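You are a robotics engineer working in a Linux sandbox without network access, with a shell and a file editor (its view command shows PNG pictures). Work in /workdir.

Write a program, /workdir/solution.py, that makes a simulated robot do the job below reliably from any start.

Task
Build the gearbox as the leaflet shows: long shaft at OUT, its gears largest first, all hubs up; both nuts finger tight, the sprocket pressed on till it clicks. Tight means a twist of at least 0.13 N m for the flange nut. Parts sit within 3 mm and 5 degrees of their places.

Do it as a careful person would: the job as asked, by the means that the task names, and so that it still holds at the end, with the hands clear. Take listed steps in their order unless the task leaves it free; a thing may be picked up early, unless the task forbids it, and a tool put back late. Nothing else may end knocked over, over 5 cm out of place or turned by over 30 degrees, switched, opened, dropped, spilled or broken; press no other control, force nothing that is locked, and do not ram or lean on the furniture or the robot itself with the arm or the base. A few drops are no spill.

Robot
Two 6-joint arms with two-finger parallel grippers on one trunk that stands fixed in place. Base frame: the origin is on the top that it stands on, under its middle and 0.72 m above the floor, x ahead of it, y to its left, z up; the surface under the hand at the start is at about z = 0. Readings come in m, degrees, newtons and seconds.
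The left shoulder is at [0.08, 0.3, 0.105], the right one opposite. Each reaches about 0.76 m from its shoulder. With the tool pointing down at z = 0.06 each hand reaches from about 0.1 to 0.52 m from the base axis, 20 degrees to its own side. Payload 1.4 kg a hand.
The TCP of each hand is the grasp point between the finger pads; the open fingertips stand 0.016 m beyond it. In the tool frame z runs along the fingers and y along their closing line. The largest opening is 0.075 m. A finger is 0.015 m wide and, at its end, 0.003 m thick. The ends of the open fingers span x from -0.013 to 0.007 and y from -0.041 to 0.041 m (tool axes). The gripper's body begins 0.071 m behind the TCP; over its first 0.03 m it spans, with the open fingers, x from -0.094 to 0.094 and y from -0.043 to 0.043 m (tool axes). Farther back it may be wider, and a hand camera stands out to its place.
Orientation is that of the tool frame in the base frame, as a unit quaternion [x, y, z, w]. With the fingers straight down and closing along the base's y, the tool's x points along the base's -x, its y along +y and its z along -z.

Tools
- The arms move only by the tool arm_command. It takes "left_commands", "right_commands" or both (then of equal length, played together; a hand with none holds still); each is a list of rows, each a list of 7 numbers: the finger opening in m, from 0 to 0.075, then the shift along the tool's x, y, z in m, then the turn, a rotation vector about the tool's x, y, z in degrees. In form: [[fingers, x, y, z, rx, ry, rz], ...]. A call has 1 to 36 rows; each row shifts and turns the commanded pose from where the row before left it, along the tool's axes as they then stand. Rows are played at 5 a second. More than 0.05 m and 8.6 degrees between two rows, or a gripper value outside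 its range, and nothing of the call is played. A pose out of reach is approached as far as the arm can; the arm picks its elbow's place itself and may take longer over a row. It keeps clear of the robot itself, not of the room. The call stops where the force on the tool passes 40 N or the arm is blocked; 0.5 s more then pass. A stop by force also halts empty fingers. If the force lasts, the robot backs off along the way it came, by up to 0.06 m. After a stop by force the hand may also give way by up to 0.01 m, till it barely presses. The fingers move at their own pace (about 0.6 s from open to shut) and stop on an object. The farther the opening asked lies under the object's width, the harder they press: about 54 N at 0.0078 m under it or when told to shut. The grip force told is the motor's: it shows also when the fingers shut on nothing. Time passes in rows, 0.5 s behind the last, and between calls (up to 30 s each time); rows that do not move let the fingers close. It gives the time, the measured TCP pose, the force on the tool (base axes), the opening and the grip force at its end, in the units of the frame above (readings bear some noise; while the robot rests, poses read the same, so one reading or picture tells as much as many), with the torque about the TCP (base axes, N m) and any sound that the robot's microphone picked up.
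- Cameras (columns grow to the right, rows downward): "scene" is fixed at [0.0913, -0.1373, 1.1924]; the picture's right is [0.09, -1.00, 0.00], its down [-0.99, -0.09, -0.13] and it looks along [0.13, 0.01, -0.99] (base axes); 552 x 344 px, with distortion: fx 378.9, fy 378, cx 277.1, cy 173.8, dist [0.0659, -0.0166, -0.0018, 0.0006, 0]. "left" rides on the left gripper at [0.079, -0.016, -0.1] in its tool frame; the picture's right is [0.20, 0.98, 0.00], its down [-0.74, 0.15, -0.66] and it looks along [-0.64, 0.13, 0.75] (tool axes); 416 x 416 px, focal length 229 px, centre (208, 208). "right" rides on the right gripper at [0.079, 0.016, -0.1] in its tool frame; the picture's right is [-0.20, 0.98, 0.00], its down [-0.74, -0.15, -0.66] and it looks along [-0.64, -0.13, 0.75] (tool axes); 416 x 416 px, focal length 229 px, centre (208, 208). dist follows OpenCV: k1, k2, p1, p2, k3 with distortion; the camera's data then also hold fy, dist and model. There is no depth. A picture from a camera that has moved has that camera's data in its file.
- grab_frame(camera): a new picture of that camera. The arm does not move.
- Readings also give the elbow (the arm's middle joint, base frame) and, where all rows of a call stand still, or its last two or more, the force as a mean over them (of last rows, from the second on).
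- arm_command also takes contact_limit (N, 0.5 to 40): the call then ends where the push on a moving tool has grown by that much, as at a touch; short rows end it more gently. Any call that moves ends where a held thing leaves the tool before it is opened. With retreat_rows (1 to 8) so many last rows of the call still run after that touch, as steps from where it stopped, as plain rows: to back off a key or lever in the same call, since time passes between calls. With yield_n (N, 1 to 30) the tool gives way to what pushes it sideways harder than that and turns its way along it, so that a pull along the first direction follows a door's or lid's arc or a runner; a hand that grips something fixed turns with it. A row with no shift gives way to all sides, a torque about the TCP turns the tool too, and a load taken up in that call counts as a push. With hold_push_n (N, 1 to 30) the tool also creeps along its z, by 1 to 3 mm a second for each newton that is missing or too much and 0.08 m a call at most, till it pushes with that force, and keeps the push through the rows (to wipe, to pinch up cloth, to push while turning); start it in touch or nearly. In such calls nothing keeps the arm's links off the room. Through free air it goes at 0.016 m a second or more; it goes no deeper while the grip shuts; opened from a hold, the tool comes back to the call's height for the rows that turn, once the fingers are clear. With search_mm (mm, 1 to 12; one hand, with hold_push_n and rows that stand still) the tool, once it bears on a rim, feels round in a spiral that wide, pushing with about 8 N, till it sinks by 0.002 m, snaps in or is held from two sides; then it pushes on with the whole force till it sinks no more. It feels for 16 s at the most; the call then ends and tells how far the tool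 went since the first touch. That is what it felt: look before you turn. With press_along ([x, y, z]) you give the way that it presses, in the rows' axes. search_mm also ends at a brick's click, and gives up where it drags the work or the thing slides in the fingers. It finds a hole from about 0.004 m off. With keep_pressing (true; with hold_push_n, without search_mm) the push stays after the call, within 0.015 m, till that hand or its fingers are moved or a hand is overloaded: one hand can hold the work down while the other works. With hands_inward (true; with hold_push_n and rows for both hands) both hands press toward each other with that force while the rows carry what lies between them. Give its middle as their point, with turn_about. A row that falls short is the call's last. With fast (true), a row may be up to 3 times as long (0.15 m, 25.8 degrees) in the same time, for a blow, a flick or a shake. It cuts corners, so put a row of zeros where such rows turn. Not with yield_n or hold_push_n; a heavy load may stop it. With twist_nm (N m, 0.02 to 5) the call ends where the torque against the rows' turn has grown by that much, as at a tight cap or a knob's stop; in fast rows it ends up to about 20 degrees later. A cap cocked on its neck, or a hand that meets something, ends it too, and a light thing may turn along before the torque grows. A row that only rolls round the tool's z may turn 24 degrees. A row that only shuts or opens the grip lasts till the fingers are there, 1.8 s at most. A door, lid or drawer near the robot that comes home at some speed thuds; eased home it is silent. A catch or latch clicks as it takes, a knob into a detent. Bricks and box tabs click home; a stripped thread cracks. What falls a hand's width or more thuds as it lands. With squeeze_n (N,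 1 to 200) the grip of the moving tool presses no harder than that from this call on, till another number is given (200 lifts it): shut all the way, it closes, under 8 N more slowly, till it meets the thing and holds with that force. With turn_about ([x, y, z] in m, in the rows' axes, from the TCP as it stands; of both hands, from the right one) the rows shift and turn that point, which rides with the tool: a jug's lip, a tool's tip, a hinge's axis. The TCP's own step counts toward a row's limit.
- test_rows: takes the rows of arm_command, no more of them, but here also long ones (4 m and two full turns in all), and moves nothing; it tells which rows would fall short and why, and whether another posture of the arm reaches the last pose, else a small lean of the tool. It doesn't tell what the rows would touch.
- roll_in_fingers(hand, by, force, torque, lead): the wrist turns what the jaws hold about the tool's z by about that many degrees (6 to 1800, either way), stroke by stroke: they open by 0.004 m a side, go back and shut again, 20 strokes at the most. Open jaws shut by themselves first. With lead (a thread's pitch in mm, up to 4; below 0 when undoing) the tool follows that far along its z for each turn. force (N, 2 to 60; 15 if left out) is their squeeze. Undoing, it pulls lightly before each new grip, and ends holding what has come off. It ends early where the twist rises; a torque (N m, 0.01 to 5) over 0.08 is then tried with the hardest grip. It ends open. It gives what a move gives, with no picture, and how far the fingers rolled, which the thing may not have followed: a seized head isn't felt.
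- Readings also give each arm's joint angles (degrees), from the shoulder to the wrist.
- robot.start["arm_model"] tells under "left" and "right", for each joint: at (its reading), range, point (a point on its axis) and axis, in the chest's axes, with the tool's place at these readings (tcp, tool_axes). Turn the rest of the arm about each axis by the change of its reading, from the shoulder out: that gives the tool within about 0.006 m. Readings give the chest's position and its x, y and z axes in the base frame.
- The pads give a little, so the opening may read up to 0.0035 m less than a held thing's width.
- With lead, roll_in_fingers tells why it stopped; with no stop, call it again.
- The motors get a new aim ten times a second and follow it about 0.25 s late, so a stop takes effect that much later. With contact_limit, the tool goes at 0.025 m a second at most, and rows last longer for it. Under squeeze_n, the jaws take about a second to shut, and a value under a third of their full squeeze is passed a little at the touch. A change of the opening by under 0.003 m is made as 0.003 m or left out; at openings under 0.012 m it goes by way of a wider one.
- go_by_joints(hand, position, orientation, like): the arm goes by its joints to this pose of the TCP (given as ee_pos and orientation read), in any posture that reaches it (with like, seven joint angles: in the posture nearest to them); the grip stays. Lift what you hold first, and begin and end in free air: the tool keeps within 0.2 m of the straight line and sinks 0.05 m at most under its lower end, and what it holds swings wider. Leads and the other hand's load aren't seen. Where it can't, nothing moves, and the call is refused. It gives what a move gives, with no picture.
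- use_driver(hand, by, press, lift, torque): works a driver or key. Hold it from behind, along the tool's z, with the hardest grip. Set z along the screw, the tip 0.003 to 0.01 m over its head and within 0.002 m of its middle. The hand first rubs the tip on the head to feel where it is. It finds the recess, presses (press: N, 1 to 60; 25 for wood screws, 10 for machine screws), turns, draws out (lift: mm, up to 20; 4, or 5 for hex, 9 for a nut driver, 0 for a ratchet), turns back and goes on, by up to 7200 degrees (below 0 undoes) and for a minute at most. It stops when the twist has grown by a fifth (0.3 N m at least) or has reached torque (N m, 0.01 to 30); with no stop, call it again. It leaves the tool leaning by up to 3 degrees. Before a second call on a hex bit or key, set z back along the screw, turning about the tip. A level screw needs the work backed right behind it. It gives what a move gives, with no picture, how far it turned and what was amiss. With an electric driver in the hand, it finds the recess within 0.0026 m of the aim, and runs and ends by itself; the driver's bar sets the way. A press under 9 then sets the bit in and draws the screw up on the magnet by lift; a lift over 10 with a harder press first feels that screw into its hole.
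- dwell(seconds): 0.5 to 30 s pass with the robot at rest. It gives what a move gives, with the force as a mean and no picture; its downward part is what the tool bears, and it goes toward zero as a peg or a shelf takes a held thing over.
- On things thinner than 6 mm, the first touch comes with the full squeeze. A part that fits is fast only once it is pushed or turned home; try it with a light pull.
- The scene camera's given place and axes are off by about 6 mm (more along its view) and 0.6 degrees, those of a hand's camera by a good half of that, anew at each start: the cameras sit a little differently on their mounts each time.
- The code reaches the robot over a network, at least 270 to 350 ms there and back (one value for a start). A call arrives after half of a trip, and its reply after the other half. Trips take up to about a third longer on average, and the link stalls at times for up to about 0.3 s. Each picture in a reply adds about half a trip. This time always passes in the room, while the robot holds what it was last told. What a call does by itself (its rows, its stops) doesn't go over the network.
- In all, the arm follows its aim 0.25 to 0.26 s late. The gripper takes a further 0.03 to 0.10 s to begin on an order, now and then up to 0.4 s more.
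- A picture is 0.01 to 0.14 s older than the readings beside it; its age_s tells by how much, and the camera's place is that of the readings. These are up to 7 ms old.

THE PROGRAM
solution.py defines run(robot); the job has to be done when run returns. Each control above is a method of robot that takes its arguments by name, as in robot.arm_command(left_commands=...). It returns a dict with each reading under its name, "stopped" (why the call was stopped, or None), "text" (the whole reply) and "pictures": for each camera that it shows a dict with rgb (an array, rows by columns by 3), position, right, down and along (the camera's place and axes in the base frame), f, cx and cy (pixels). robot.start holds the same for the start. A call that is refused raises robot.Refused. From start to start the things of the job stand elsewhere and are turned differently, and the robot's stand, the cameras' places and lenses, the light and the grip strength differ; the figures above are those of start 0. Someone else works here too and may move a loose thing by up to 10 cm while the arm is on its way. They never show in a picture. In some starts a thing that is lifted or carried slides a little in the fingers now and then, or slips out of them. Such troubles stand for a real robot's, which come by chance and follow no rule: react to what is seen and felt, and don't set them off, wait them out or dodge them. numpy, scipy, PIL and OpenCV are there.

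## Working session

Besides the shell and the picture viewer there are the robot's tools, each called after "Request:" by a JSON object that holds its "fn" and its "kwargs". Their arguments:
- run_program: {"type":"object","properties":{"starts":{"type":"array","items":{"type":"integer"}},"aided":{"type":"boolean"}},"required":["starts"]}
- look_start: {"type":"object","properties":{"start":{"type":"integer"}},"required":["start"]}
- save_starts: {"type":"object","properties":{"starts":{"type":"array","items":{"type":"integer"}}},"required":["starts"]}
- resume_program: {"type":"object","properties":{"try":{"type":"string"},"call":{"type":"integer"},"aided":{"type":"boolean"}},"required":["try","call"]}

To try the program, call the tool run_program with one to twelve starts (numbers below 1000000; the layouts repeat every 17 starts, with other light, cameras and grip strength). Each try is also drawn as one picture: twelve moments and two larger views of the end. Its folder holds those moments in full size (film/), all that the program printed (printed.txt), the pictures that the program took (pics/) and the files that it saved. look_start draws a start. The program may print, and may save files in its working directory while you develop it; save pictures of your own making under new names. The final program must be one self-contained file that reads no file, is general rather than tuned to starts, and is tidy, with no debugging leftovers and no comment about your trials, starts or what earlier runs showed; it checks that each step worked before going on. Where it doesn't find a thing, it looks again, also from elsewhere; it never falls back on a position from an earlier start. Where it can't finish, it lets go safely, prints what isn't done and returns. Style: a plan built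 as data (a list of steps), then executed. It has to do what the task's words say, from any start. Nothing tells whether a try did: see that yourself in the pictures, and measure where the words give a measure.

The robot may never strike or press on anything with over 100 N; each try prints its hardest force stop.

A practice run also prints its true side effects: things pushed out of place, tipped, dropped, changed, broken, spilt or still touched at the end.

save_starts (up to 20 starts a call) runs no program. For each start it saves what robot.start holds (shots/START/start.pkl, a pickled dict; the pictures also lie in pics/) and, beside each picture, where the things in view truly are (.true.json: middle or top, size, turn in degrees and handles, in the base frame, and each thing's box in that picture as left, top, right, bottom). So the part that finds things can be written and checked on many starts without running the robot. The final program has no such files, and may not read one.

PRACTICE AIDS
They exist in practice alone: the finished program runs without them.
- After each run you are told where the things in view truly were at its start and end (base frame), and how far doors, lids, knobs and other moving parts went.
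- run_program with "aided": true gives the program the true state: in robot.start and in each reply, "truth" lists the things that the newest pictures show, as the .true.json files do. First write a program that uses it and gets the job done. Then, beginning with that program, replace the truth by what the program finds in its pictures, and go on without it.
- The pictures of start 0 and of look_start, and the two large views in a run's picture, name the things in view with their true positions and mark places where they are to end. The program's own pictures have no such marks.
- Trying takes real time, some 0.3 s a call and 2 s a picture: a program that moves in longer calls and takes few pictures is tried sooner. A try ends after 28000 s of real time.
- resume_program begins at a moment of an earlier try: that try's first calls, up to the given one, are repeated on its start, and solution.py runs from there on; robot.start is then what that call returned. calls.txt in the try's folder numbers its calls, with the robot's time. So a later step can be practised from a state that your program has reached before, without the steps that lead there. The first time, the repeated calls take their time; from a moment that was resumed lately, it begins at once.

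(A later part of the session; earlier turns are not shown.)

```bash
cd /workdir && cat src/d_belief.py src/e_arm.py src/f_room.py
```

```text
# -------------------------------------------------------------------- belief

class Belief:
    """The Kalman filter. Its members keep their own estimates and get a slot in the covariance."""

    SIZE = 216

    def __init__(self):
        self.spread = np.zeros((self.SIZE, self.SIZE))
        self.members = []

    def enrol(self, member, sigmas):
        first = self.members[-1].slot.stop if self.members else 0
        member.slot = slice(first, first + len(sigmas))
        self.members.append(member)
        self.reset(member, sigmas)

    def reset(self, member, sigmas):
        self.fade(member.slot, 0.0)
        self.loosen(member.slot, sigmas)

    def fade(self, slot, kept):
        self.spread[slot] *= np.reshape(kept, (-1, 1))
        self.spread[:, slot] *= kept

    def loosen(self, slot, sigmas):
        self.spread[slot, slot] += np.diag(np.square(sigmas))

    def update(self, slope, noise, information, target):
        """Takes in a measurement of slope @ state + noise, given in information form."""
        shared = self.spread @ slope.T
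        gain = shared @ np.linalg.inv(np.eye(len(slope)) + information @ (slope @ shared + noise))
        change = gain @ target
        self.spread -= gain @ information @ shared.T
        self.spread = (self.spread + self.spread.T) / 2
        for member in self.members:
            member.correct(change[member.slot])


def sigmas_of(lean, yaw, across, up):
    """Standard deviations of an upright thing's twist, from degrees and mm."""
    return np.array([lean * DEG, lean * DEG, yaw * DEG, across * MM, across * MM, up * MM])


class Body:
    """Something with an uncertain pose in its parent's frame; with no parent, in the base frame."""

    def __init__(self, belief, local, sigmas, parent=None):
        self.belief, self.local, self.parent = belief, local, parent
        belief.enrol(self, sigmas)

    @property
    def pose(self):
        return self.parent.pose @ self.local if self.parent else self.local

    @property
    def position(self):
        return self.pose[:3, 3]

    def correct(self, change):
        self.local = twisted(self.local, change)

    def slope(self):
        """The derivative of its twist in the base frame by the filter's state."""
        if not self.parent:
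            return np.eye(6, Belief.SIZE, self.slot.start)
        outer = self.parent.pose
        slope = lever(outer[:3, :3] @ self.local[:3, 3]) @ self.parent.slope()
        slope[:, self.slot] = both_parts(outer[:3, :3])
        return slope

    def slope_against(self, other):
        return self.slope() - lever(self.position - other.pose[:3, 3]) @ other.slope()

    def doubt_against(self, other):
        """The standard deviation of its level position as seen from the other."""
        slope = self.slope_against(other)[3:5]
        return np.sqrt(np.linalg.eigvalsh(slope @ self.belief.spread @ slope.T)[-1])

    def put(self, parent, local, sigmas):
        self.parent, self.local = parent, local
        self.belief.reset(self, sigmas)


class Thing(Body):
    def __init__(self, belief, kind):
        super().__init__(belief, np.eye(4), np.zeros(6))
        self.kind, self.shape, self.known = kind, SHAPES[kind], False

    def put(self, parent, local, sigmas):
        super().put(parent, local, sigmas)
        self.known = True

    def solids(self):
        """Its cylinders in the base frame."""
        solids = np.reshape(self.shape.solids, (-1, 5)) * MM
        middles = carry(self.pose, np.c_[solids[:, :2], solids[:, 3:].mean(1)])
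        halves = (solids[:, 4] - solids[:, 3]) / 2
        return np.c_[middles[:, :2], solids[:, 2], middles[:, 2] - halves, middles[:, 2] + halves]


class Hand:
    """Where a tool truly is. Each joint errs by an offset, a give under load, a scale and a drift."""

    OFFSET = np.array([2.5, 2.5, 2.5, 2.5, 2.5, 2.5]) * DEG
    GIVE = np.array([0.0, 0.15, 0.3, 0.5, 0.5, 0.0]) * DEG
    SCALE = np.array([0.6, 0.6, 0.6, 0.6, 0.6, 0.6]) * DEG
    DRIFT = np.array([0.2, 0.15, 0.15, 0.25, 0.25, 0.25]) * DEG

    def __init__(self, belief, start, side):
        self.belief, self.side, self.linkage = belief, side, Linkage(start, side)
        self.errors = np.zeros((4, 6))
        belief.enrol(self, np.r_[self.OFFSET, self.GIVE, self.SCALE, self.DRIFT])
        self.home = self.joints = self.linkage.from_reading(start[side + "_joint angles"])
        self.width = start[side + "_width"]
        picture = start["pictures"][side]
        sign = 1 if side == "left" else -1
        axes = np.array([[0.2029 * sign, 0.9792, 0], [-0.7382, 0.1530 * sign, -0.6570], [-0.6434, 0.1333 * sign, 0.7539]]).T
        self.mount = frame(Rotation.from_matrix(axes).as_matrix(), np.array([78.9, -16.45 * sign, -100.1]) * MM)
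        self.camera = Body(belief, self.mount, np.repeat([0.25 * DEG, 3 * MM], 3), self)
        self.read(View(picture).told @ inverse(self.mount))

    def factors(self, joints):
        loads = self.linkage.loads(*self.linkage.forward(joints)[1:])
        return np.array([np.ones(6), loads, joints - self.home, np.ones(6)])

    def read(self, told):
        """Takes in the tool's pose as the motors tell it."""
        joints = self.linkage.solve(told)
        kept = np.exp(-abs(joints - self.joints) / (20 * DEG) - length(joints - self.joints) / (120 * DEG))
        drift = slice(self.slot.stop - 6, self.slot.stop)
        self.belief.fade(drift, kept)
        self.belief.loosen(drift, self.DRIFT * np.sqrt(1 - kept ** 2))
        self.errors[3] *= kept
        self.told, self.joints, self.now = told, joints, self.factors(joints)
        self.correct(np.zeros(24))

    def correct(self, change):
        self.errors += change.reshape(4, 6)
        self.pose, spots, hinges = self.linkage.forward(self.joints + (self.errors * self.now).sum(0))
        self.by_joints = np.hstack([hinges, np.cross(hinges, spots[6] - spots[:6])]).T

    def slope(self):
        slope = np.zeros((6, Belief.SIZE))
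        slope[:, self.slot] = np.tile(self.by_joints, 4) * self.now.ravel()
        return slope

    def joints_for(self, pose):
        """What the joints read when the tool truly has this pose."""
        joints = self.linkage.solve(pose)
        return joints - (self.errors * self.factors(joints - self.errors[0])).sum(0)


# ---------------------------------------------------------------------- arms

OPEN = 0.075
PINCH = np.array([1.0, 0, 10.0]) * MM
TIP_BEYOND, TIP_HALF = 5 * MM, 6 * MM


def finger_balls():
    """Points on the faces of the shut finger at +y, in mm, with no radius."""
    balls = []
    for z in np.arange(15, -72, -5.0):
        back, inner, outer = (np.interp(-z, -FINGER_Z, table) for table in (FINGER_BACK, FINGER_INNER, FINGER_OUTER))
        back = min(back, -2)
        balls += [(x, y, z, 0) for x in np.linspace(FINGER_FRONT, back, 2 + int((FINGER_FRONT - back) / 9)) for y in (inner, outer)]
        balls += [(FINGER_FRONT, y, z, 0) for y in np.arange(inner + 7, outer - 3, 7)]
    return np.array(balls)


def hull_balls(side, width):
    """Balls (x, y, z, radius) in the tool's frame that stand for fingers, body and camera."""
    finger = FINGER_BALLS + [0, width / MM / 2, 0, 0]
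    half, sign = max(43, width / MM / 2 + 30) - 12, 1 if side == "left" else -1
    palm = [(x, y, -83, 12) for x in np.linspace(-82, 4, 8) for y in np.linspace(-half, half, 7)]
    body = [(-44, 0, z, 32) for z in (-110, -135, -160)]
    camera = [(85, -17 * sign, -106, 24)] + [(x, -8 * sign, -125, 14) for x in (0, 20, 40, 60)]
    return np.vstack([finger, finger * [1, -1, 1, 1], palm, body, camera]) * MM


FINGER_BALLS = finger_balls()


class Arm(Hand):
    """Moves one arm through poses that are given in the true frame."""

    MOST_ROWS = 36

    def __init__(self, robot, belief, side):
        super().__init__(belief, robot.start, side)
        self.robot, self.reply = robot, robot.start
        self.opening, self.held = OPEN, None
        self.aim, self.trail = self.told, np.zeros(6)
        self.foot = self.linkage.base * [1, 1, 0]

    def note(self, reply):
        self.reply, self.width = reply, reply[self.side + "_width"]
        self.read(frame(Rotation.from_quat(reply[self.side + "_orientation"]).as_matrix(), reply[self.side + "_ee_pos"]))

    @property
    def force(self):
        return np.array(self.reply[self.side + "_contact_force"])

    def slack(self, pose):
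        return self.linkage.slack(self.linkage.solve(pose) - self.errors[0])

    def still(self, count=1):
        return [[self.opening, 0, 0, 0, 0, 0, 0]] * count

    def rows(self, poses, step):
        """The rows that take the aim through these poses, allowing for how the tool trails it."""
        rows = []
        for pose in poses:
            goal = twisted(self.linkage.forward(self.joints_for(pose))[0], self.trail)
            twist = twist_between(self.aim, goal)
            for following in between(self.aim, goal, int(max(length(twist[3:]) / step, length(twist[:3]) / (8.4 * DEG))) + 1):
                change = inverse(self.aim) @ following
                rows.append([self.opening, *change[:3, 3].tolist(), *(turn_vector(change[:3, :3]) / DEG).tolist()])
                self.aim = following
        return rows

    def play(self, rows, **options):
        """Plays the rows; tells why they were cut short, if they were."""
        for first in range(0, len(rows), self.MOST_ROWS):
            self.note(self.robot.arm_command(**{self.side + "_commands": rows[first:first + self.MOST_ROWS]}, **options))
            stop = self.reply["stopped"] or next((key for key in self.reply if "out of reach" in key), None)
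            if stop:
                self.aim = twisted(self.told, self.trail)
                return stop
        return None

    def follow(self, poses, step=0.045, rest=1):
        stop = self.play(self.rows(poses, step) + self.still(rest))
        if stop:
            raise Trouble(f"the {self.side} arm was stopped: {stop}")

    def miss(self, pose):
        """How far the tool is from a pose, with a degree counting as a millimetre."""
        twist = twist_between(self.pose, pose)
        return max(length(twist[3:]), length(twist[:3]) / DEG * MM)

    def learn_trail(self, gain):
        self.trail += gain * (twist_between(self.told, self.aim) - self.trail)

    def settle(self, pose, within=1.0 * MM, tries=4):
        """Brings the tool to a pose in free air. The joints stick and slip, so corrections are damped."""
        for _ in range(tries):
            if self.miss(pose) < within:
                break
            gap = twist_between(self.pose, pose)
            self.follow([twisted(pose, -gap * MM / length(gap[3:]) * 2), pose] if length(gap[3:]) > 6 * MM else [pose], 0.015)
            self.learn_trail(0.6)

    def set_opening(self, opening, **options):
        self.opening = float(np.clip(opening, 0, OPEN))
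        self.play(self.still(3), **options)

    def lifted(self, pose, height):
        """The pose moved to that height, tilted outward and drawn in no more than the arm needs."""
        outward = level(heading(pose[:3, 3] - self.linkage.base))
        for cost in range(12):
            for drawn in range(cost // 2 + 1):
                axes = turn(np.cross(outward, Z) * 5 * DEG * (cost - 2 * drawn)) @ pose[:3, :3]
                moved = frame(axes, pose[:3, 3] * [1, 1, 0] + height * Z - 0.02 * drawn * outward)
                if self.slack(moved) > 2.5 * DEG:
                    return moved
        return None

    def balls(self, pose, hull):
        """The hull at a pose, with the wrist and the forearm, in the base frame."""
        spots = self.linkage.forward(self.linkage.solve(pose))[1]
        limbs = np.vstack([spots[4], np.linspace(spots[3], spots[2], 6)])
        return np.vstack([np.c_[carry(pose, hull[:, :3]), hull[:, 3]], np.c_[limbs, np.full(7, 0.045)]])

    def bulk(self, pose):
        """A few upright cylinders that hold the whole arm at a pose."""
        spots = self.linkage.forward(self.linkage.solve(pose))[1]
        hand = np.array([[-30, 0, -80, 85], [0, 0, -15, 45], [80, 0, -110, 40]]) * MM
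        limbs = np.vstack([np.linspace(spots[1], spots[2], 5), np.linspace(spots[2], spots[3], 5), spots[4]])
        x, y, z, radius = np.vstack([np.c_[carry(pose, hand[:, :3]), hand[:, 3]], np.c_[limbs, np.full(11, 0.045)]]).T
        return np.c_[x, y, radius, z - radius, z + radius]

    def poised(self, swing, reach, roll=0.0, tilt=0.0):
        """A pose above all that stands on the bench, or None."""
        return self.lifted(frame(tool_axes(swing + roll, tilt), self.foot + reach * level(swing)), 0.19)


# ---------------------------------------------------------------------- room

KINDS = ["housing", "rack", "leaflet", "long shaft", "short shaft", "bridge", "sprocket",
         "bearing", "bearing", "nut", "nut", *TEETH]
STAND = np.array([[0.06, 0.3, 0.06, 0, 0.16], [0.06, -0.3, 0.06, 0, 0.16], [0, 0, 0.055, 0, 0.03], [0, 0, 0.03, 0, 1.2]])
ON_TABLE = sigmas_of(0.3, 0, 4, 0.3)


def gaps(balls, solids):
    """The least distance between balls and upright cylinders."""
    low, high = balls[:, :2].min(0) - 0.08, balls[:, :2].max(0) + 0.08
    near = ((solids[:, :2] + solids[:, 2:3] > low) & (solids[:, :2] - solids[:, 2:3] < high)).all(1)
    solids = np.float32(solids[near & (solids[:, 4] > (balls[:, 2] - balls[:, 3]).min() - 0.04)])
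    if not len(solids):
        return 0.04
    x, y, z, radius = np.float32(balls[balls[:, 2] - balls[:, 3] < solids[:, 4].max() + 0.04]).T[..., None]
    across = np.hypot(x - solids[:, 0], y - solids[:, 1]) - solids[:, 2]
    up = np.maximum(solids[:, 3] - z, z - solids[:, 4])
    distance = np.hypot(np.maximum(across, 0), np.maximum(up, 0)) + np.minimum(np.maximum(across, up), 0)
    return float((distance - radius).min(initial=0.04))


class Room:
    """The robot's picture of its workplace: what is where, and how to get about in it."""

    MATCH_NOISE = np.diag(sigmas_of(0.1, 0.1, 0.1, 0.1) ** 2)

    def __init__(self, robot):
        self.robot, self.belief = robot, Belief()
        self.arms = [Arm(robot, self.belief, side) for side in SIDES]
        self.things = [Thing(self.belief, kind) for kind in KINDS]
        self.housing, self.rack, self.leaflet, *self.parts = self.things
        self.rests, self.idle = {}, {arm: np.zeros((0, 5)) for arm in self.arms}
        self.view, self.seen = None, {}

    @property
    def arm(self):
        """The arm that stands nearer to the housing."""
        return min(self.arms, key=lambda arm: length(arm.foot - self.housing.position))

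    def other(self, arm):
        return self.arms[arm is self.arms[0]]

    def known(self, *but):
        return [thing for thing in self.things if thing.known and thing not in but]

    def named(self, kind):
        return next(thing for thing in self.things if thing.kind == kind)

    def solids(self, *but):
        return np.vstack([STAND] + [thing.solids() for thing in self.known(*but)])

    # ----- looking

    def weigh(self, slope, outline, least=0.45, window=None):
        """Matches an outline and, if enough of it is found, learns from it."""
        match = outline.match(slope @ self.belief.spread @ slope.T + self.MATCH_NOISE if window is None else np.diag(window ** 2))
        if match is None or match.count < 14:
            return None
        if match.score > least * match.count / (match.count + 10) and match.share > least:
            self.belief.update(slope, self.MATCH_NOISE, match.information, match.target)
            return True
        return False

    def picture(self, arm):
        view = View(self.robot.grab_frame(camera=arm.side)["pictures"][arm.side])
        arm.read(view.told @ inverse(arm.mount))
        view.pose = arm.camera.pose
        if arm.width > 0.02 and not arm.held:
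            slope = arm.slope() - lever(arm.pose[:3, 3] - arm.camera.position) @ arm.camera.slope()
            self.weigh(slope, Outline(view, Shape(finger_edges(arm.width / MM)), arm.pose, [], masked=False), 0.6)
            view.pose = arm.camera.pose
        view.hide_gripper(arm.pose, arm.width)
        return view

    def sight(self, arm, view, thing, window=None):
        """Whether the thing is where it is believed to be; None if the view can't tell."""
        view.pose = arm.camera.pose
        outline = Outline(view, thing.shape, thing.pose, self.solids(thing))
        return self.weigh(thing.slope_against(arm.camera), outline, window=window)

    def look(self, arm, *things):
        """Takes a picture and tells for each of these things whether it shows it."""
        self.view = self.picture(arm)
        others = [thing for thing in self.known(self.leaflet) if length(thing.position - arm.camera.position) < 0.38]
        self.seen = {thing: self.sight(arm, self.view, thing) for thing in dict.fromkeys([self.housing, *things, *others])}
        self.view.pose = arm.camera.pose
        return [self.seen[thing] for thing in things]

    # ----- getting about

    def leaflet_gaps(self, points):
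        x, y, z = np.moveaxis(carry(inverse(self.leaflet.pose), points), -1, 0)
        before = z * np.sin(LEAFLET_LEAN) - x * np.cos(LEAFLET_LEAN)
        return np.max([before, abs(y) - LEAFLET_HALF * MM, z - LEAFLET_TALL * MM, x - 0.2], 0)

    def wall_gaps(self, points):
        return BENCH_BACK * MM - carry(inverse(self.housing.pose), points)[:, 0]

    def clearance(self, arm, pose, hull, solids):
        """How near the arm comes to anything at that pose, with the other at rest; the fingers may touch the bench."""
        balls = arm.balls(pose, hull)
        middles, radii = balls[:, :3], balls[:, 3]
        return min(gaps(balls[:-3], solids), gaps(balls, self.idle[self.other(arm)]), (middles[:, 2] - radii)[radii > 0.0115].min(),
                   (self.leaflet_gaps(middles) - radii).min() - 0.005, (self.wall_gaps(middles) - radii).min() - 0.005)

    def hull(self, arm):
        """The arm's hull with what it holds."""
        balls = hull_balls(arm.side, max(arm.opening, arm.width))
        if arm.held:
            rims = [[x + radius * np.cos(angle), y + radius * np.sin(angle), z] for x, y, radius, foot, top in arm.held.shape.solids
                    for z in np.linspace(foot, top, 2 + int((top - foot) / 15)) for angle in np.linspace(0, 2 * np.pi, int(4 + radius / 1.5), endpoint=False)]
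            balls = np.vstack([balls, np.c_[carry(arm.held.local, np.array(rims) * MM), np.zeros(len(rims))]])
        return balls

    def column(self, arm, pose, height):
        """Poses straight up from this one, or None if the arm doesn't get that high."""
        count = int(np.ceil((height - pose[2, 3]) / 0.03))
        poses = [pose] + [arm.lifted(pose, z) for z in np.linspace(pose[2, 3], height, max(count, 0) + 1)[1:]]
        return None if any(pose is None for pose in poses) else poses

    def sweep(self, arm, first, second):
        """Poses between two others, with the joints moving evenly."""
        start, end = arm.linkage.solve(first), arm.linkage.solve(second)
        count = int(max(abs(end - start).max() / (7 * DEG), length(second[:3, 3] - first[:3, 3]) / 0.025)) + 1
        return [arm.linkage.forward(joints)[0] for joints in np.linspace(start, end, count + 1)[1:-1]]

    def route(self, arm, goal):
        """Up, across and down, as low as leaves room; drawn in toward the arm's foot if that is needed."""
        hull, solids = self.hull(arm), self.solids(arm.held)
        best, best_gap = None, -np.inf
        for drawn in (0, 0.05, 0.1):
            for height in (0.07, 0.1, 0.13, 0.16, 0.19, 0.22, 0.25, 0.28):
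                up, down = self.column(arm, arm.pose, height), self.column(arm, goal, height)
                if up is None or down is None:
                    break
                inner = [shifted(pose, -drawn * level(heading(pose[:3, 3] - arm.linkage.base))) for pose in (up[-1], down[-1])]
                stops = [up[-1], *(pose for pose in inner if drawn and arm.slack(pose) > 2 * DEG), down[-1]]
                across = [pose for first, second in zip(stops, stops[1:]) for pose in self.sweep(arm, first, second) + [second]][:-1]
                gap = min((min(self.clearance(arm, pose, hull, solids), carry(pose, hull[:, :3])[:, 2].min() - 0.015)
                           for pose in across), default=1)
                if gap > best_gap:
                    best, best_gap = up[1:] + across + down[::-1], gap
                if gap > 0.022:
                    return best
            if best_gap > 0.012:
                break
        if best_gap < 0.004:
            raise Trouble(f"no free way for the {arm.side} arm")
        return best

    def travel(self, arm, goal):
        arm.follow(self.route(arm, goal))
        arm.learn_trail(0.9)
        arm.settle(goal, 5 * MM, 2)

    def choose_rest(self, arm):
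        """A pose out to the arm's own side, as far round as the wall allows."""
        for swing, reach in itertools.product(np.arange(85, -30, -10) * DEG, (0.22, 0.17)):
            pose = arm.poised(np.sign(arm.foot[1]) * swing, reach, tilt=20 * DEG)
            if pose is not None and all(self.clearance(arm, way, self.hull(arm), STAND) > 0.025
                                        for way in self.sweep(arm, arm.pose, pose)[3:] + [pose]):
                break
        else:
            pose = arm.pose
        self.rests[arm], self.idle[arm] = pose, arm.bulk(pose)

    def park(self, arm):
        if arm.miss(self.rests[arm]) > 0.03:
            self.travel(arm, self.rests[arm])
```

```bash
cd /workdir && cat src/g_search.py src/h_handling.py
```

```text
# -------------------------------------------------------------------- search

PART_KINDS = list(dict.fromkeys(KINDS[3:]))


class Scout(Room):
    """Finds the housing with the scene camera and the parts with the hands' cameras."""

    def __init__(self, robot):
        super().__init__(robot)
        self.cells, self.outlooks = None, []

    def draw_in(self, arm, swing=0.0):
        """Lifts the hand and draws it toward the arm's foot, which needs no knowledge of the room."""
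        goal = arm.poised(heading(arm.pose[:3, 3] - arm.foot) + swing, 0.17, tilt=20 * DEG)
        up = self.column(arm, arm.pose, 0.19)
        arm.follow(up + self.sweep(arm, up[-1], goal) + [goal])
        arm.learn_trail(0.9)

    def find_housing(self):
        """Finds the housing, and the leaflet behind it; moves the arms aside if they hide them."""
        for swing in (0.0, -30 * DEG, -30 * DEG):
            for arm in self.arms:
                self.draw_in(arm, np.sign(arm.foot[1]) * swing)
            view = View(self.robot.grab_frame(camera="scene")["pictures"]["scene"])
            overhead = Overhead(view, [0.4, 0], 0.66, 0.004)
            score, pose = overhead.candidates(SHAPES["housing"], 1)[0]
            housing = upright(pose[:3, 3], wrap(heading(pose[:3, 0]), np.pi))
            leaflets = [pose for score, pose in overhead.candidates(SHAPES["leaflet"], 30)
                        if score > 0.55 and pose[:3, 0] @ housing[:3, 0] > 0.9 and 0.1 < (inverse(housing) @ pose)[0, 3] < 0.3]
            if score > 0.42 and leaflets:
                self.housing.put(None, housing, sigmas_of(0.02, 2.5, 14, 0.1))
                self.leaflet.put(self.housing, inverse(housing) @ leaflets[0], sigmas_of(0.1, 2, 10, 1))
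                return
        raise Trouble("found no housing with a leaflet behind it")

    def get_bearings(self, arm, stops):
        """Learns how the arm errs from looks at the housing; a stop is a distance before it, and a roll."""
        self.park(self.other(arm))
        toward, seen = self.housing.position - arm.foot, 0
        for back, roll in stops:
            pose = arm.poised(heading(toward), max(length(toward) - back, 0.17), roll * DEG, 10 * DEG)
            if pose is not None and self.clearance(arm, pose, self.hull(arm), self.solids()) > 0.02:
                self.travel(arm, pose)
                seen += bool(self.look(arm, self.housing)[0])
        return seen

    def vacant(self, point, view, *but):
        """Whether a part could stand there, in plain sight."""
        x, y, _ = carry(inverse(self.housing.pose), point) / MM
        sight = np.linspace(point, view.eye, 30)
        return (BENCH_FRONT < x < BENCH_BACK and abs(y) < BENCH_HALF and self.leaflet_gaps(sight).min() > 0.005
                and gaps(np.array([[*point[:2], 0.008, 0]]), self.solids(*but)) > 0.006)

    def discover(self, arm):
        """Goes through the last picture for parts that are not known to be where it shows them."""
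        view, axis = self.view, self.view.pose[:3, 2]
        overhead = Overhead(view, view.eye + axis * 0.6 * view.eye[2], 0.26, 0.002)
        found = [(score * view.paint_match(SHAPES[kind], pose), kind, pose) for kind in PART_KINDS
                 for score, pose in overhead.candidates(SHAPES[kind], 8) if score > 0.3]
        for score, kind, pose in sorted(found, key=lambda entry: -entry[0]):
            spot = pose[:3, 3]
            rival = max((other for other, name, at in found if name != kind and length(at[:3, 3] - spot) < 0.02), default=0)
            astray = [part for part in self.parts if part.kind == kind and not self.seen.get(part) and
                      (not part.known or not part.parent and length(part.position - spot) < 0.16)]
            if score > max(0.4, rival + 0.07) and astray:
                part = min(astray, key=lambda part: (part.known and length(part.position - spot) > 0.03, not part.known))
                if self.vacant(spot, view, part, *[self.rack] * ("shaft" in kind)):
                    self.adopt(arm, part, shifted(pose, ("shaft" in kind) * RACK_FOOT * MM * Z))
        shafts = self.named("long shaft"), self.named("short shaft")
        if not self.rack.known and all(shaft.known for shaft in shafts):
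            first, second = (shaft.position * [1, 1, 0] for shaft in shafts)
            self.rack.put(None, upright((first + second) / 2, heading(second - first) - np.pi / 2), sigmas_of(0.05, 3, 10, 0.2))

    def adopt(self, arm, part, pose):
        """Puts a part at a pose if its outline fits there."""
        yaw = 2 if part.shape.period >= np.pi else 30 * bool(part.shape.period)
        window = sigmas_of(0.5, yaw, 2, 1)
        match = Outline(self.view, part.shape, pose, self.solids(part)).match(np.diag(window ** 2))
        if match and match.count >= 14 and match.share > 0.55:
            part.put(None, pose, sigmas_of(0.3, yaw, 100, 0.3))
            self.seen[part] = part.known = bool(self.sight(arm, self.view, part, window))
            self.view.pose = arm.camera.pose

    def coverage(self, view):
        """How well a view shows a part on each cell of the bench."""
        sight = view.eye - self.cells
        quality = np.clip((0.48 - length(sight)) / 0.12, 0, 1) * np.clip((sight[:, 2] / length(sight) - 0.45) / 0.25, 0, 1)
        for offset in (X, -X, Y, -Y):
            near = np.flatnonzero(quality)
            if len(near):
                quality[near] *= view.shows(view.project(self.cells[near] + 0.03 * offset))
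        near = np.flatnonzero(quality)
        quality[near] *= ~hidden_by(self.cells[near], view.eye, self.solids(*self.parts), -0.012)
        quality[near] *= self.leaflet_gaps(np.linspace(self.cells[near], view.eye, 12)).min(0) > 0.01
        return quality

    def plan_outlooks(self):
        """Lists the poses from which a hand can look at the bench, with what each would show."""
        grid = itertools.product(range(BENCH_FRONT + 50, BENCH_BACK - 30, 30), range(90 - BENCH_HALF, BENCH_HALF - 60, 30), [10])
        cells = carry(self.housing.pose, np.array(list(grid)) * MM)
        self.cells = np.array([cell for cell in cells if self.leaflet_gaps(cell) > 0.02 and gaps(np.array([[*cell, 0]]), self.solids()) > 0.01])
        for arm in self.arms:
            view, hull, solids = View(self.robot.start["pictures"][arm.side]), hull_balls(arm.side, OPEN), self.solids()
            view.pose = arm.camera.pose
            view.hide_gripper(arm.pose, OPEN)
            for swing, reach, roll in itertools.product(np.arange(-130, 131, 15) * DEG, np.arange(0.18, 0.55, 0.07), np.arange(-90, 91, 45) * DEG):
                pose = arm.poised(swing, reach, roll)
                if pose is not None and self.clearance(arm, pose, hull, solids) > 0.03:
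                    view.pose = pose @ arm.camera.local
                    self.outlooks.append((arm, pose, self.coverage(view)))

    def search(self, wanted, around=None, looks=24):
        """Looks where most of the bench is still unseen, or most of it round a point, until these parts are known."""
        chances = np.ones(len(self.cells)) if around is None else np.exp(-length(self.cells - around * [1, 1, 0]) / 0.06)
        outlooks = list(self.outlooks)

        def worth(outlook):
            arm, pose, quality = outlook
            return chances @ quality / (1 + length(twist_between(arm.pose, pose)[:3]) / 5 + length((arm.pose - pose)[:3, 3])
                                        + (self.other(arm).miss(self.rests[self.other(arm)]) > 0.03) / 2)

        for _ in range(looks):
            if all(part.known for part in wanted):
                break
            arm, pose, _ = outlooks.pop(int(np.argmax([worth(outlook) for outlook in outlooks])))
            self.park(self.other(arm))
            arm.opening = OPEN
            try:
                self.travel(arm, pose)
            except Trouble:
                continue
            self.look(arm)
            self.discover(arm)
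            chances *= 1 - 0.9 * self.coverage(self.view)

    def survey(self):
        self.find_housing()
        for arm in self.arms:
            self.choose_rest(arm)
        self.get_bearings(self.other(self.arm), ((0.2, 0), (0.17, 25), (0.2, -25)))
        if self.get_bearings(self.arm, ((0.12, 0), (0.06, 0), (0.04, 25), (0.06, -25))) < 2:
            raise Trouble("the hand's camera does not show the housing")
        self.plan_outlooks()
        self.search(self.parts)


# ------------------------------------------------------------------ handling

@dataclass(frozen=True)
class Grip:
    """The fingertips' height over a part's foot, its width there, and the turn between its pairs of flats."""
    tip: float
    width: float
    period: float = 0.0


GRIPS = {"bearing": Grip(5 * MM, 35 * MM), "long shaft": Grip(60 * MM, 15 * MM), "short shaft": Grip(40 * MM, 15 * MM),
         "bridge": Grip(2 * MM, 38 * MM, np.pi), "nut": Grip(5 * MM, 15 * MM, 60 * DEG), "sprocket": Grip(6.5 * MM, 27 * MM),
         **{name: Grip(12 * MM, 26 * MM) for name in TEETH}}
TILTS = np.arange(0, 46, 5) * DEG
SPARE = 16 * MM


def grasp_pose(kind, foot, yaw, tilt):
    """The tool's pose on an upright part with its foot there."""
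    axes = tool_axes(yaw, tilt)
    return frame(axes, foot + (GRIPS[kind].tip + TIP_BEYOND * np.cos(tilt) + TIP_HALF * np.sin(tilt)) * Z - axes @ PINCH)


def yaw_of(tool):
    return heading(tool[:3, 1]) - np.pi / 2


@dataclass(frozen=True)
class Grasp:
    cost: float
    arm: Arm
    yaw: float
    tilt: float


@dataclass(frozen=True)
class Berth:
    """Where a part is taken or left: its foot, the straight way up from there, and the tool's possible headings."""
    foot: np.ndarray
    rise: float
    yaws: np.ndarray
    spare: float = SPARE
    sunk: float = 0.0
    tilts: tuple = (0.0, np.pi)


class Handler(Scout):
    """Picks parts up and puts them down."""

    def berth_of(self, thing):
        period = GRIPS[thing.kind].period
        across = heading(thing.pose[:3, 0]) + np.pi / 2
        yaws = across + np.arange(0, 2 * np.pi - 0.01, period) if period else np.arange(0, 360, 15) * DEG
        return Berth(thing.position, 0.025, yaws)

    def best_grasp(self, arm, thing, berth, tilt):
        """The best heading of the tool at a berth, or None."""
        if not berth.tilts[0] <= tilt <= berth.tilts[1]:
            return None
        hull, solids = hull_balls(arm.side, GRIPS[thing.kind].width + berth.spare), self.solids(thing)
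        outward, best = heading(berth.foot - arm.linkage.base), None
        for yaw in sorted(berth.yaws, key=lambda yaw: abs(wrap(yaw - outward))):
            pose = grasp_pose(thing.kind, berth.foot, yaw, tilt)
            cost = 0.6 * abs(wrap(yaw - outward)) + 1.5 * tilt + 5 * max(tilt - 25 * DEG, 0)
            slack = min(arm.slack(pose), arm.slack(shifted(pose, berth.rise * Z)))
            if slack < 2 * DEG or best and cost > best.cost:
                continue
            column = self.column(arm, shifted(pose, berth.rise * Z), 0.16)
            if column is None:
                continue
            gap = self.clearance(arm, pose, hull, solids) + berth.sunk
            if gap > 0.002:
                gap = min(gap, *(self.clearance(arm, above, hull, solids) for above in column[::2]))
            cost += max(0.018 - gap, 0) ** 2 / 0.008 ** 2 + max(6 * DEG - slack, 0) / (4 * DEG)
            if gap > 0.002 and (not best or cost < best.cost):
                best = Grasp(cost, arm, yaw, tilt)
        return best

    def best_pair(self, arm, thing, source, target):
        """The cheapest grasp at one berth and its counterpart at the other, or None."""
        pairs = []
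        for tilt in TILTS:
            leave = self.best_grasp(arm, thing, target, tilt)
            take = leave and self.best_grasp(arm, thing, source, tilt)
            if take:
                pairs.append((take, leave))
        return min(pairs, key=lambda pair: pair[0].cost + pair[1].cost, default=None)

    def pick(self, thing, grasp):
        arm, grip = grasp.arm, GRIPS[thing.kind]
        offset = grasp.yaw - heading(thing.pose[:3, 0])

        def goal(height=0.0):
            yaw = heading(thing.pose[:3, 0]) + offset if grip.period else grasp.yaw
            return shifted(grasp_pose(thing.kind, thing.position, yaw, grasp.tilt), height * Z)

        self.park(self.other(arm))
        arm.opening = grip.width + SPARE
        clear = thing.shape.tall - grip.tip
        self.travel(arm, arm.lifted(goal(), goal(clear + 0.055)[2, 3]))
        self.belief.loosen(thing.slot, ON_TABLE * [0, 0, 1, 1, 1, 0])
        if not self.look(arm, thing)[0]:
            raise Trouble(f"the {thing.kind} is not where it was")
        for height in (clear + 0.008,):
            arm.settle(arm.lifted(goal(), goal(height)[2, 3]), 1.5 * MM, 2)
            self.look(arm, thing)
        arm.settle(goal(), 1.2 * MM, 5)
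        self.close_on(arm, thing)

    def close_on(self, arm, thing):
        grip = GRIPS[thing.kind]
        arm.set_opening(0)
        if not -4.5 * MM < arm.width - grip.width < 1.5 * MM:
            raise Trouble(f"the fingers did not close on the {thing.kind} as they should")
        yaw, own = yaw_of(arm.pose), heading(thing.pose[:3, 0])
        own -= wrap(own + np.pi / 2 - yaw, grip.period) if grip.period else 0
        pinch = carry(arm.pose, PINCH)
        foot = thing.position - level(yaw + np.pi / 2) * ((thing.position - pinch) @ level(yaw + np.pi / 2))
        thing.put(arm, inverse(arm.pose) @ upright(foot, own), np.array([0.7 * DEG, 1.5 * DEG, 0.7 * DEG, MM, 0.4 * MM, MM]))
        arm.held = thing

    def holding(self, arm, foot, yaw):
        """The tool's pose that has the held part upright with its foot there."""
        thing = arm.held
        pose = upright(foot) @ inverse(thing.local)
        return upright(foot, yaw - yaw_of(pose)) @ inverse(thing.local)

    def let_go(self, arm, parent, local, sigmas, spare=SPARE):
        thing, arm.held = arm.held, None
        arm.set_opening(GRIPS[thing.kind].width + spare)
        thing.put(parent, local, sigmas)

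    def free_spots(self, thing, arms):
        """Places on the table that these arms reach and that leave the most room round the thing."""
        own = thing.solids()
        balls, solids = np.c_[own[:, :2] - thing.position[:2], np.full(len(own), 0.005), own[:, 2]], self.solids(thing)
        spots = []
        for spot in itertools.product(np.arange(0.14, 0.48, 0.02), np.arange(-0.5, 0.51, 0.02), [0.0]):
            reaches = [length((spot - arm.linkage.base)[:2]) for arm in arms]
            if min(reaches) > 0.24 and max(reaches) < 0.48 and self.leaflet_gaps(balls[:, :3] + spot).min() > 0.11:
                room = gaps(balls + [*spot, 0], solids)
                if room > 0.012:
                    spots.append((0.2 * max(max(reaches), 0.36) - room + 0.02 * length(spot - thing.position), spot))
        chosen = []
        for _, spot in sorted(spots):
            if all(length(np.subtract(spot, other)) > 0.035 for other in chosen):
                chosen.append(np.array(spot))
        return chosen[:10]

    def fetch(self, thing, arm, target):
        """Gets the thing into this arm's hand, by way of the table if it can't take it as the target needs."""
        for _ in range(3):
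            source = self.berth_of(thing)
            direct = self.best_pair(arm, thing, source, target)
            cost, detour = total(direct) - 2.0, None
            for giver in self.arms if cost > 1.0 and "shaft" not in thing.kind else ():
                if all(self.best_grasp(giver, thing, source, tilt) is None for tilt in TILTS):
                    continue
                for spot in self.free_spots(thing, [arm, giver]):
                    stage = Berth(spot, 0.025, source.yaws)
                    onward = self.best_pair(arm, thing, stage, target)
                    there = total(onward) < cost and self.best_pair(giver, thing, source, stage)
                    if there and total(onward) + total(there) / 2 < cost:
                        cost, detour = total(onward) + total(there) / 2, (spot, *there)
                        if total(onward) < 3.0:
                            break
            if detour:
                spot, take, leave = detour
                self.pick(thing, take)
                self.put_down(take.arm, spot, leave.yaw)
            elif direct:
                self.pick(thing, direct[0])
                return direct[1]
            else:
                break
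        raise Trouble(f"found no way to take the {thing.kind}")

    def put_down(self, arm, spot, yaw):
        thing = arm.held
        self.travel(arm, self.holding(arm, spot + 0.02 * Z, yaw))
        self.look(arm, thing)
        arm.follow([self.holding(arm, spot + height * Z, yaw) for height in (0.008, 0.003, 0, -0.002, -0.003)])
        self.let_go(arm, None, upright(thing.position * [1, 1, 0], heading(thing.pose[:3, 0])), ON_TABLE + [0, 0, 3 * DEG, 0, 0, 0])
        arm.follow([shifted(arm.pose, 0.025 * Z)])


def total(pair):
    return pair[0].cost + pair[1].cost if pair else np.inf
```

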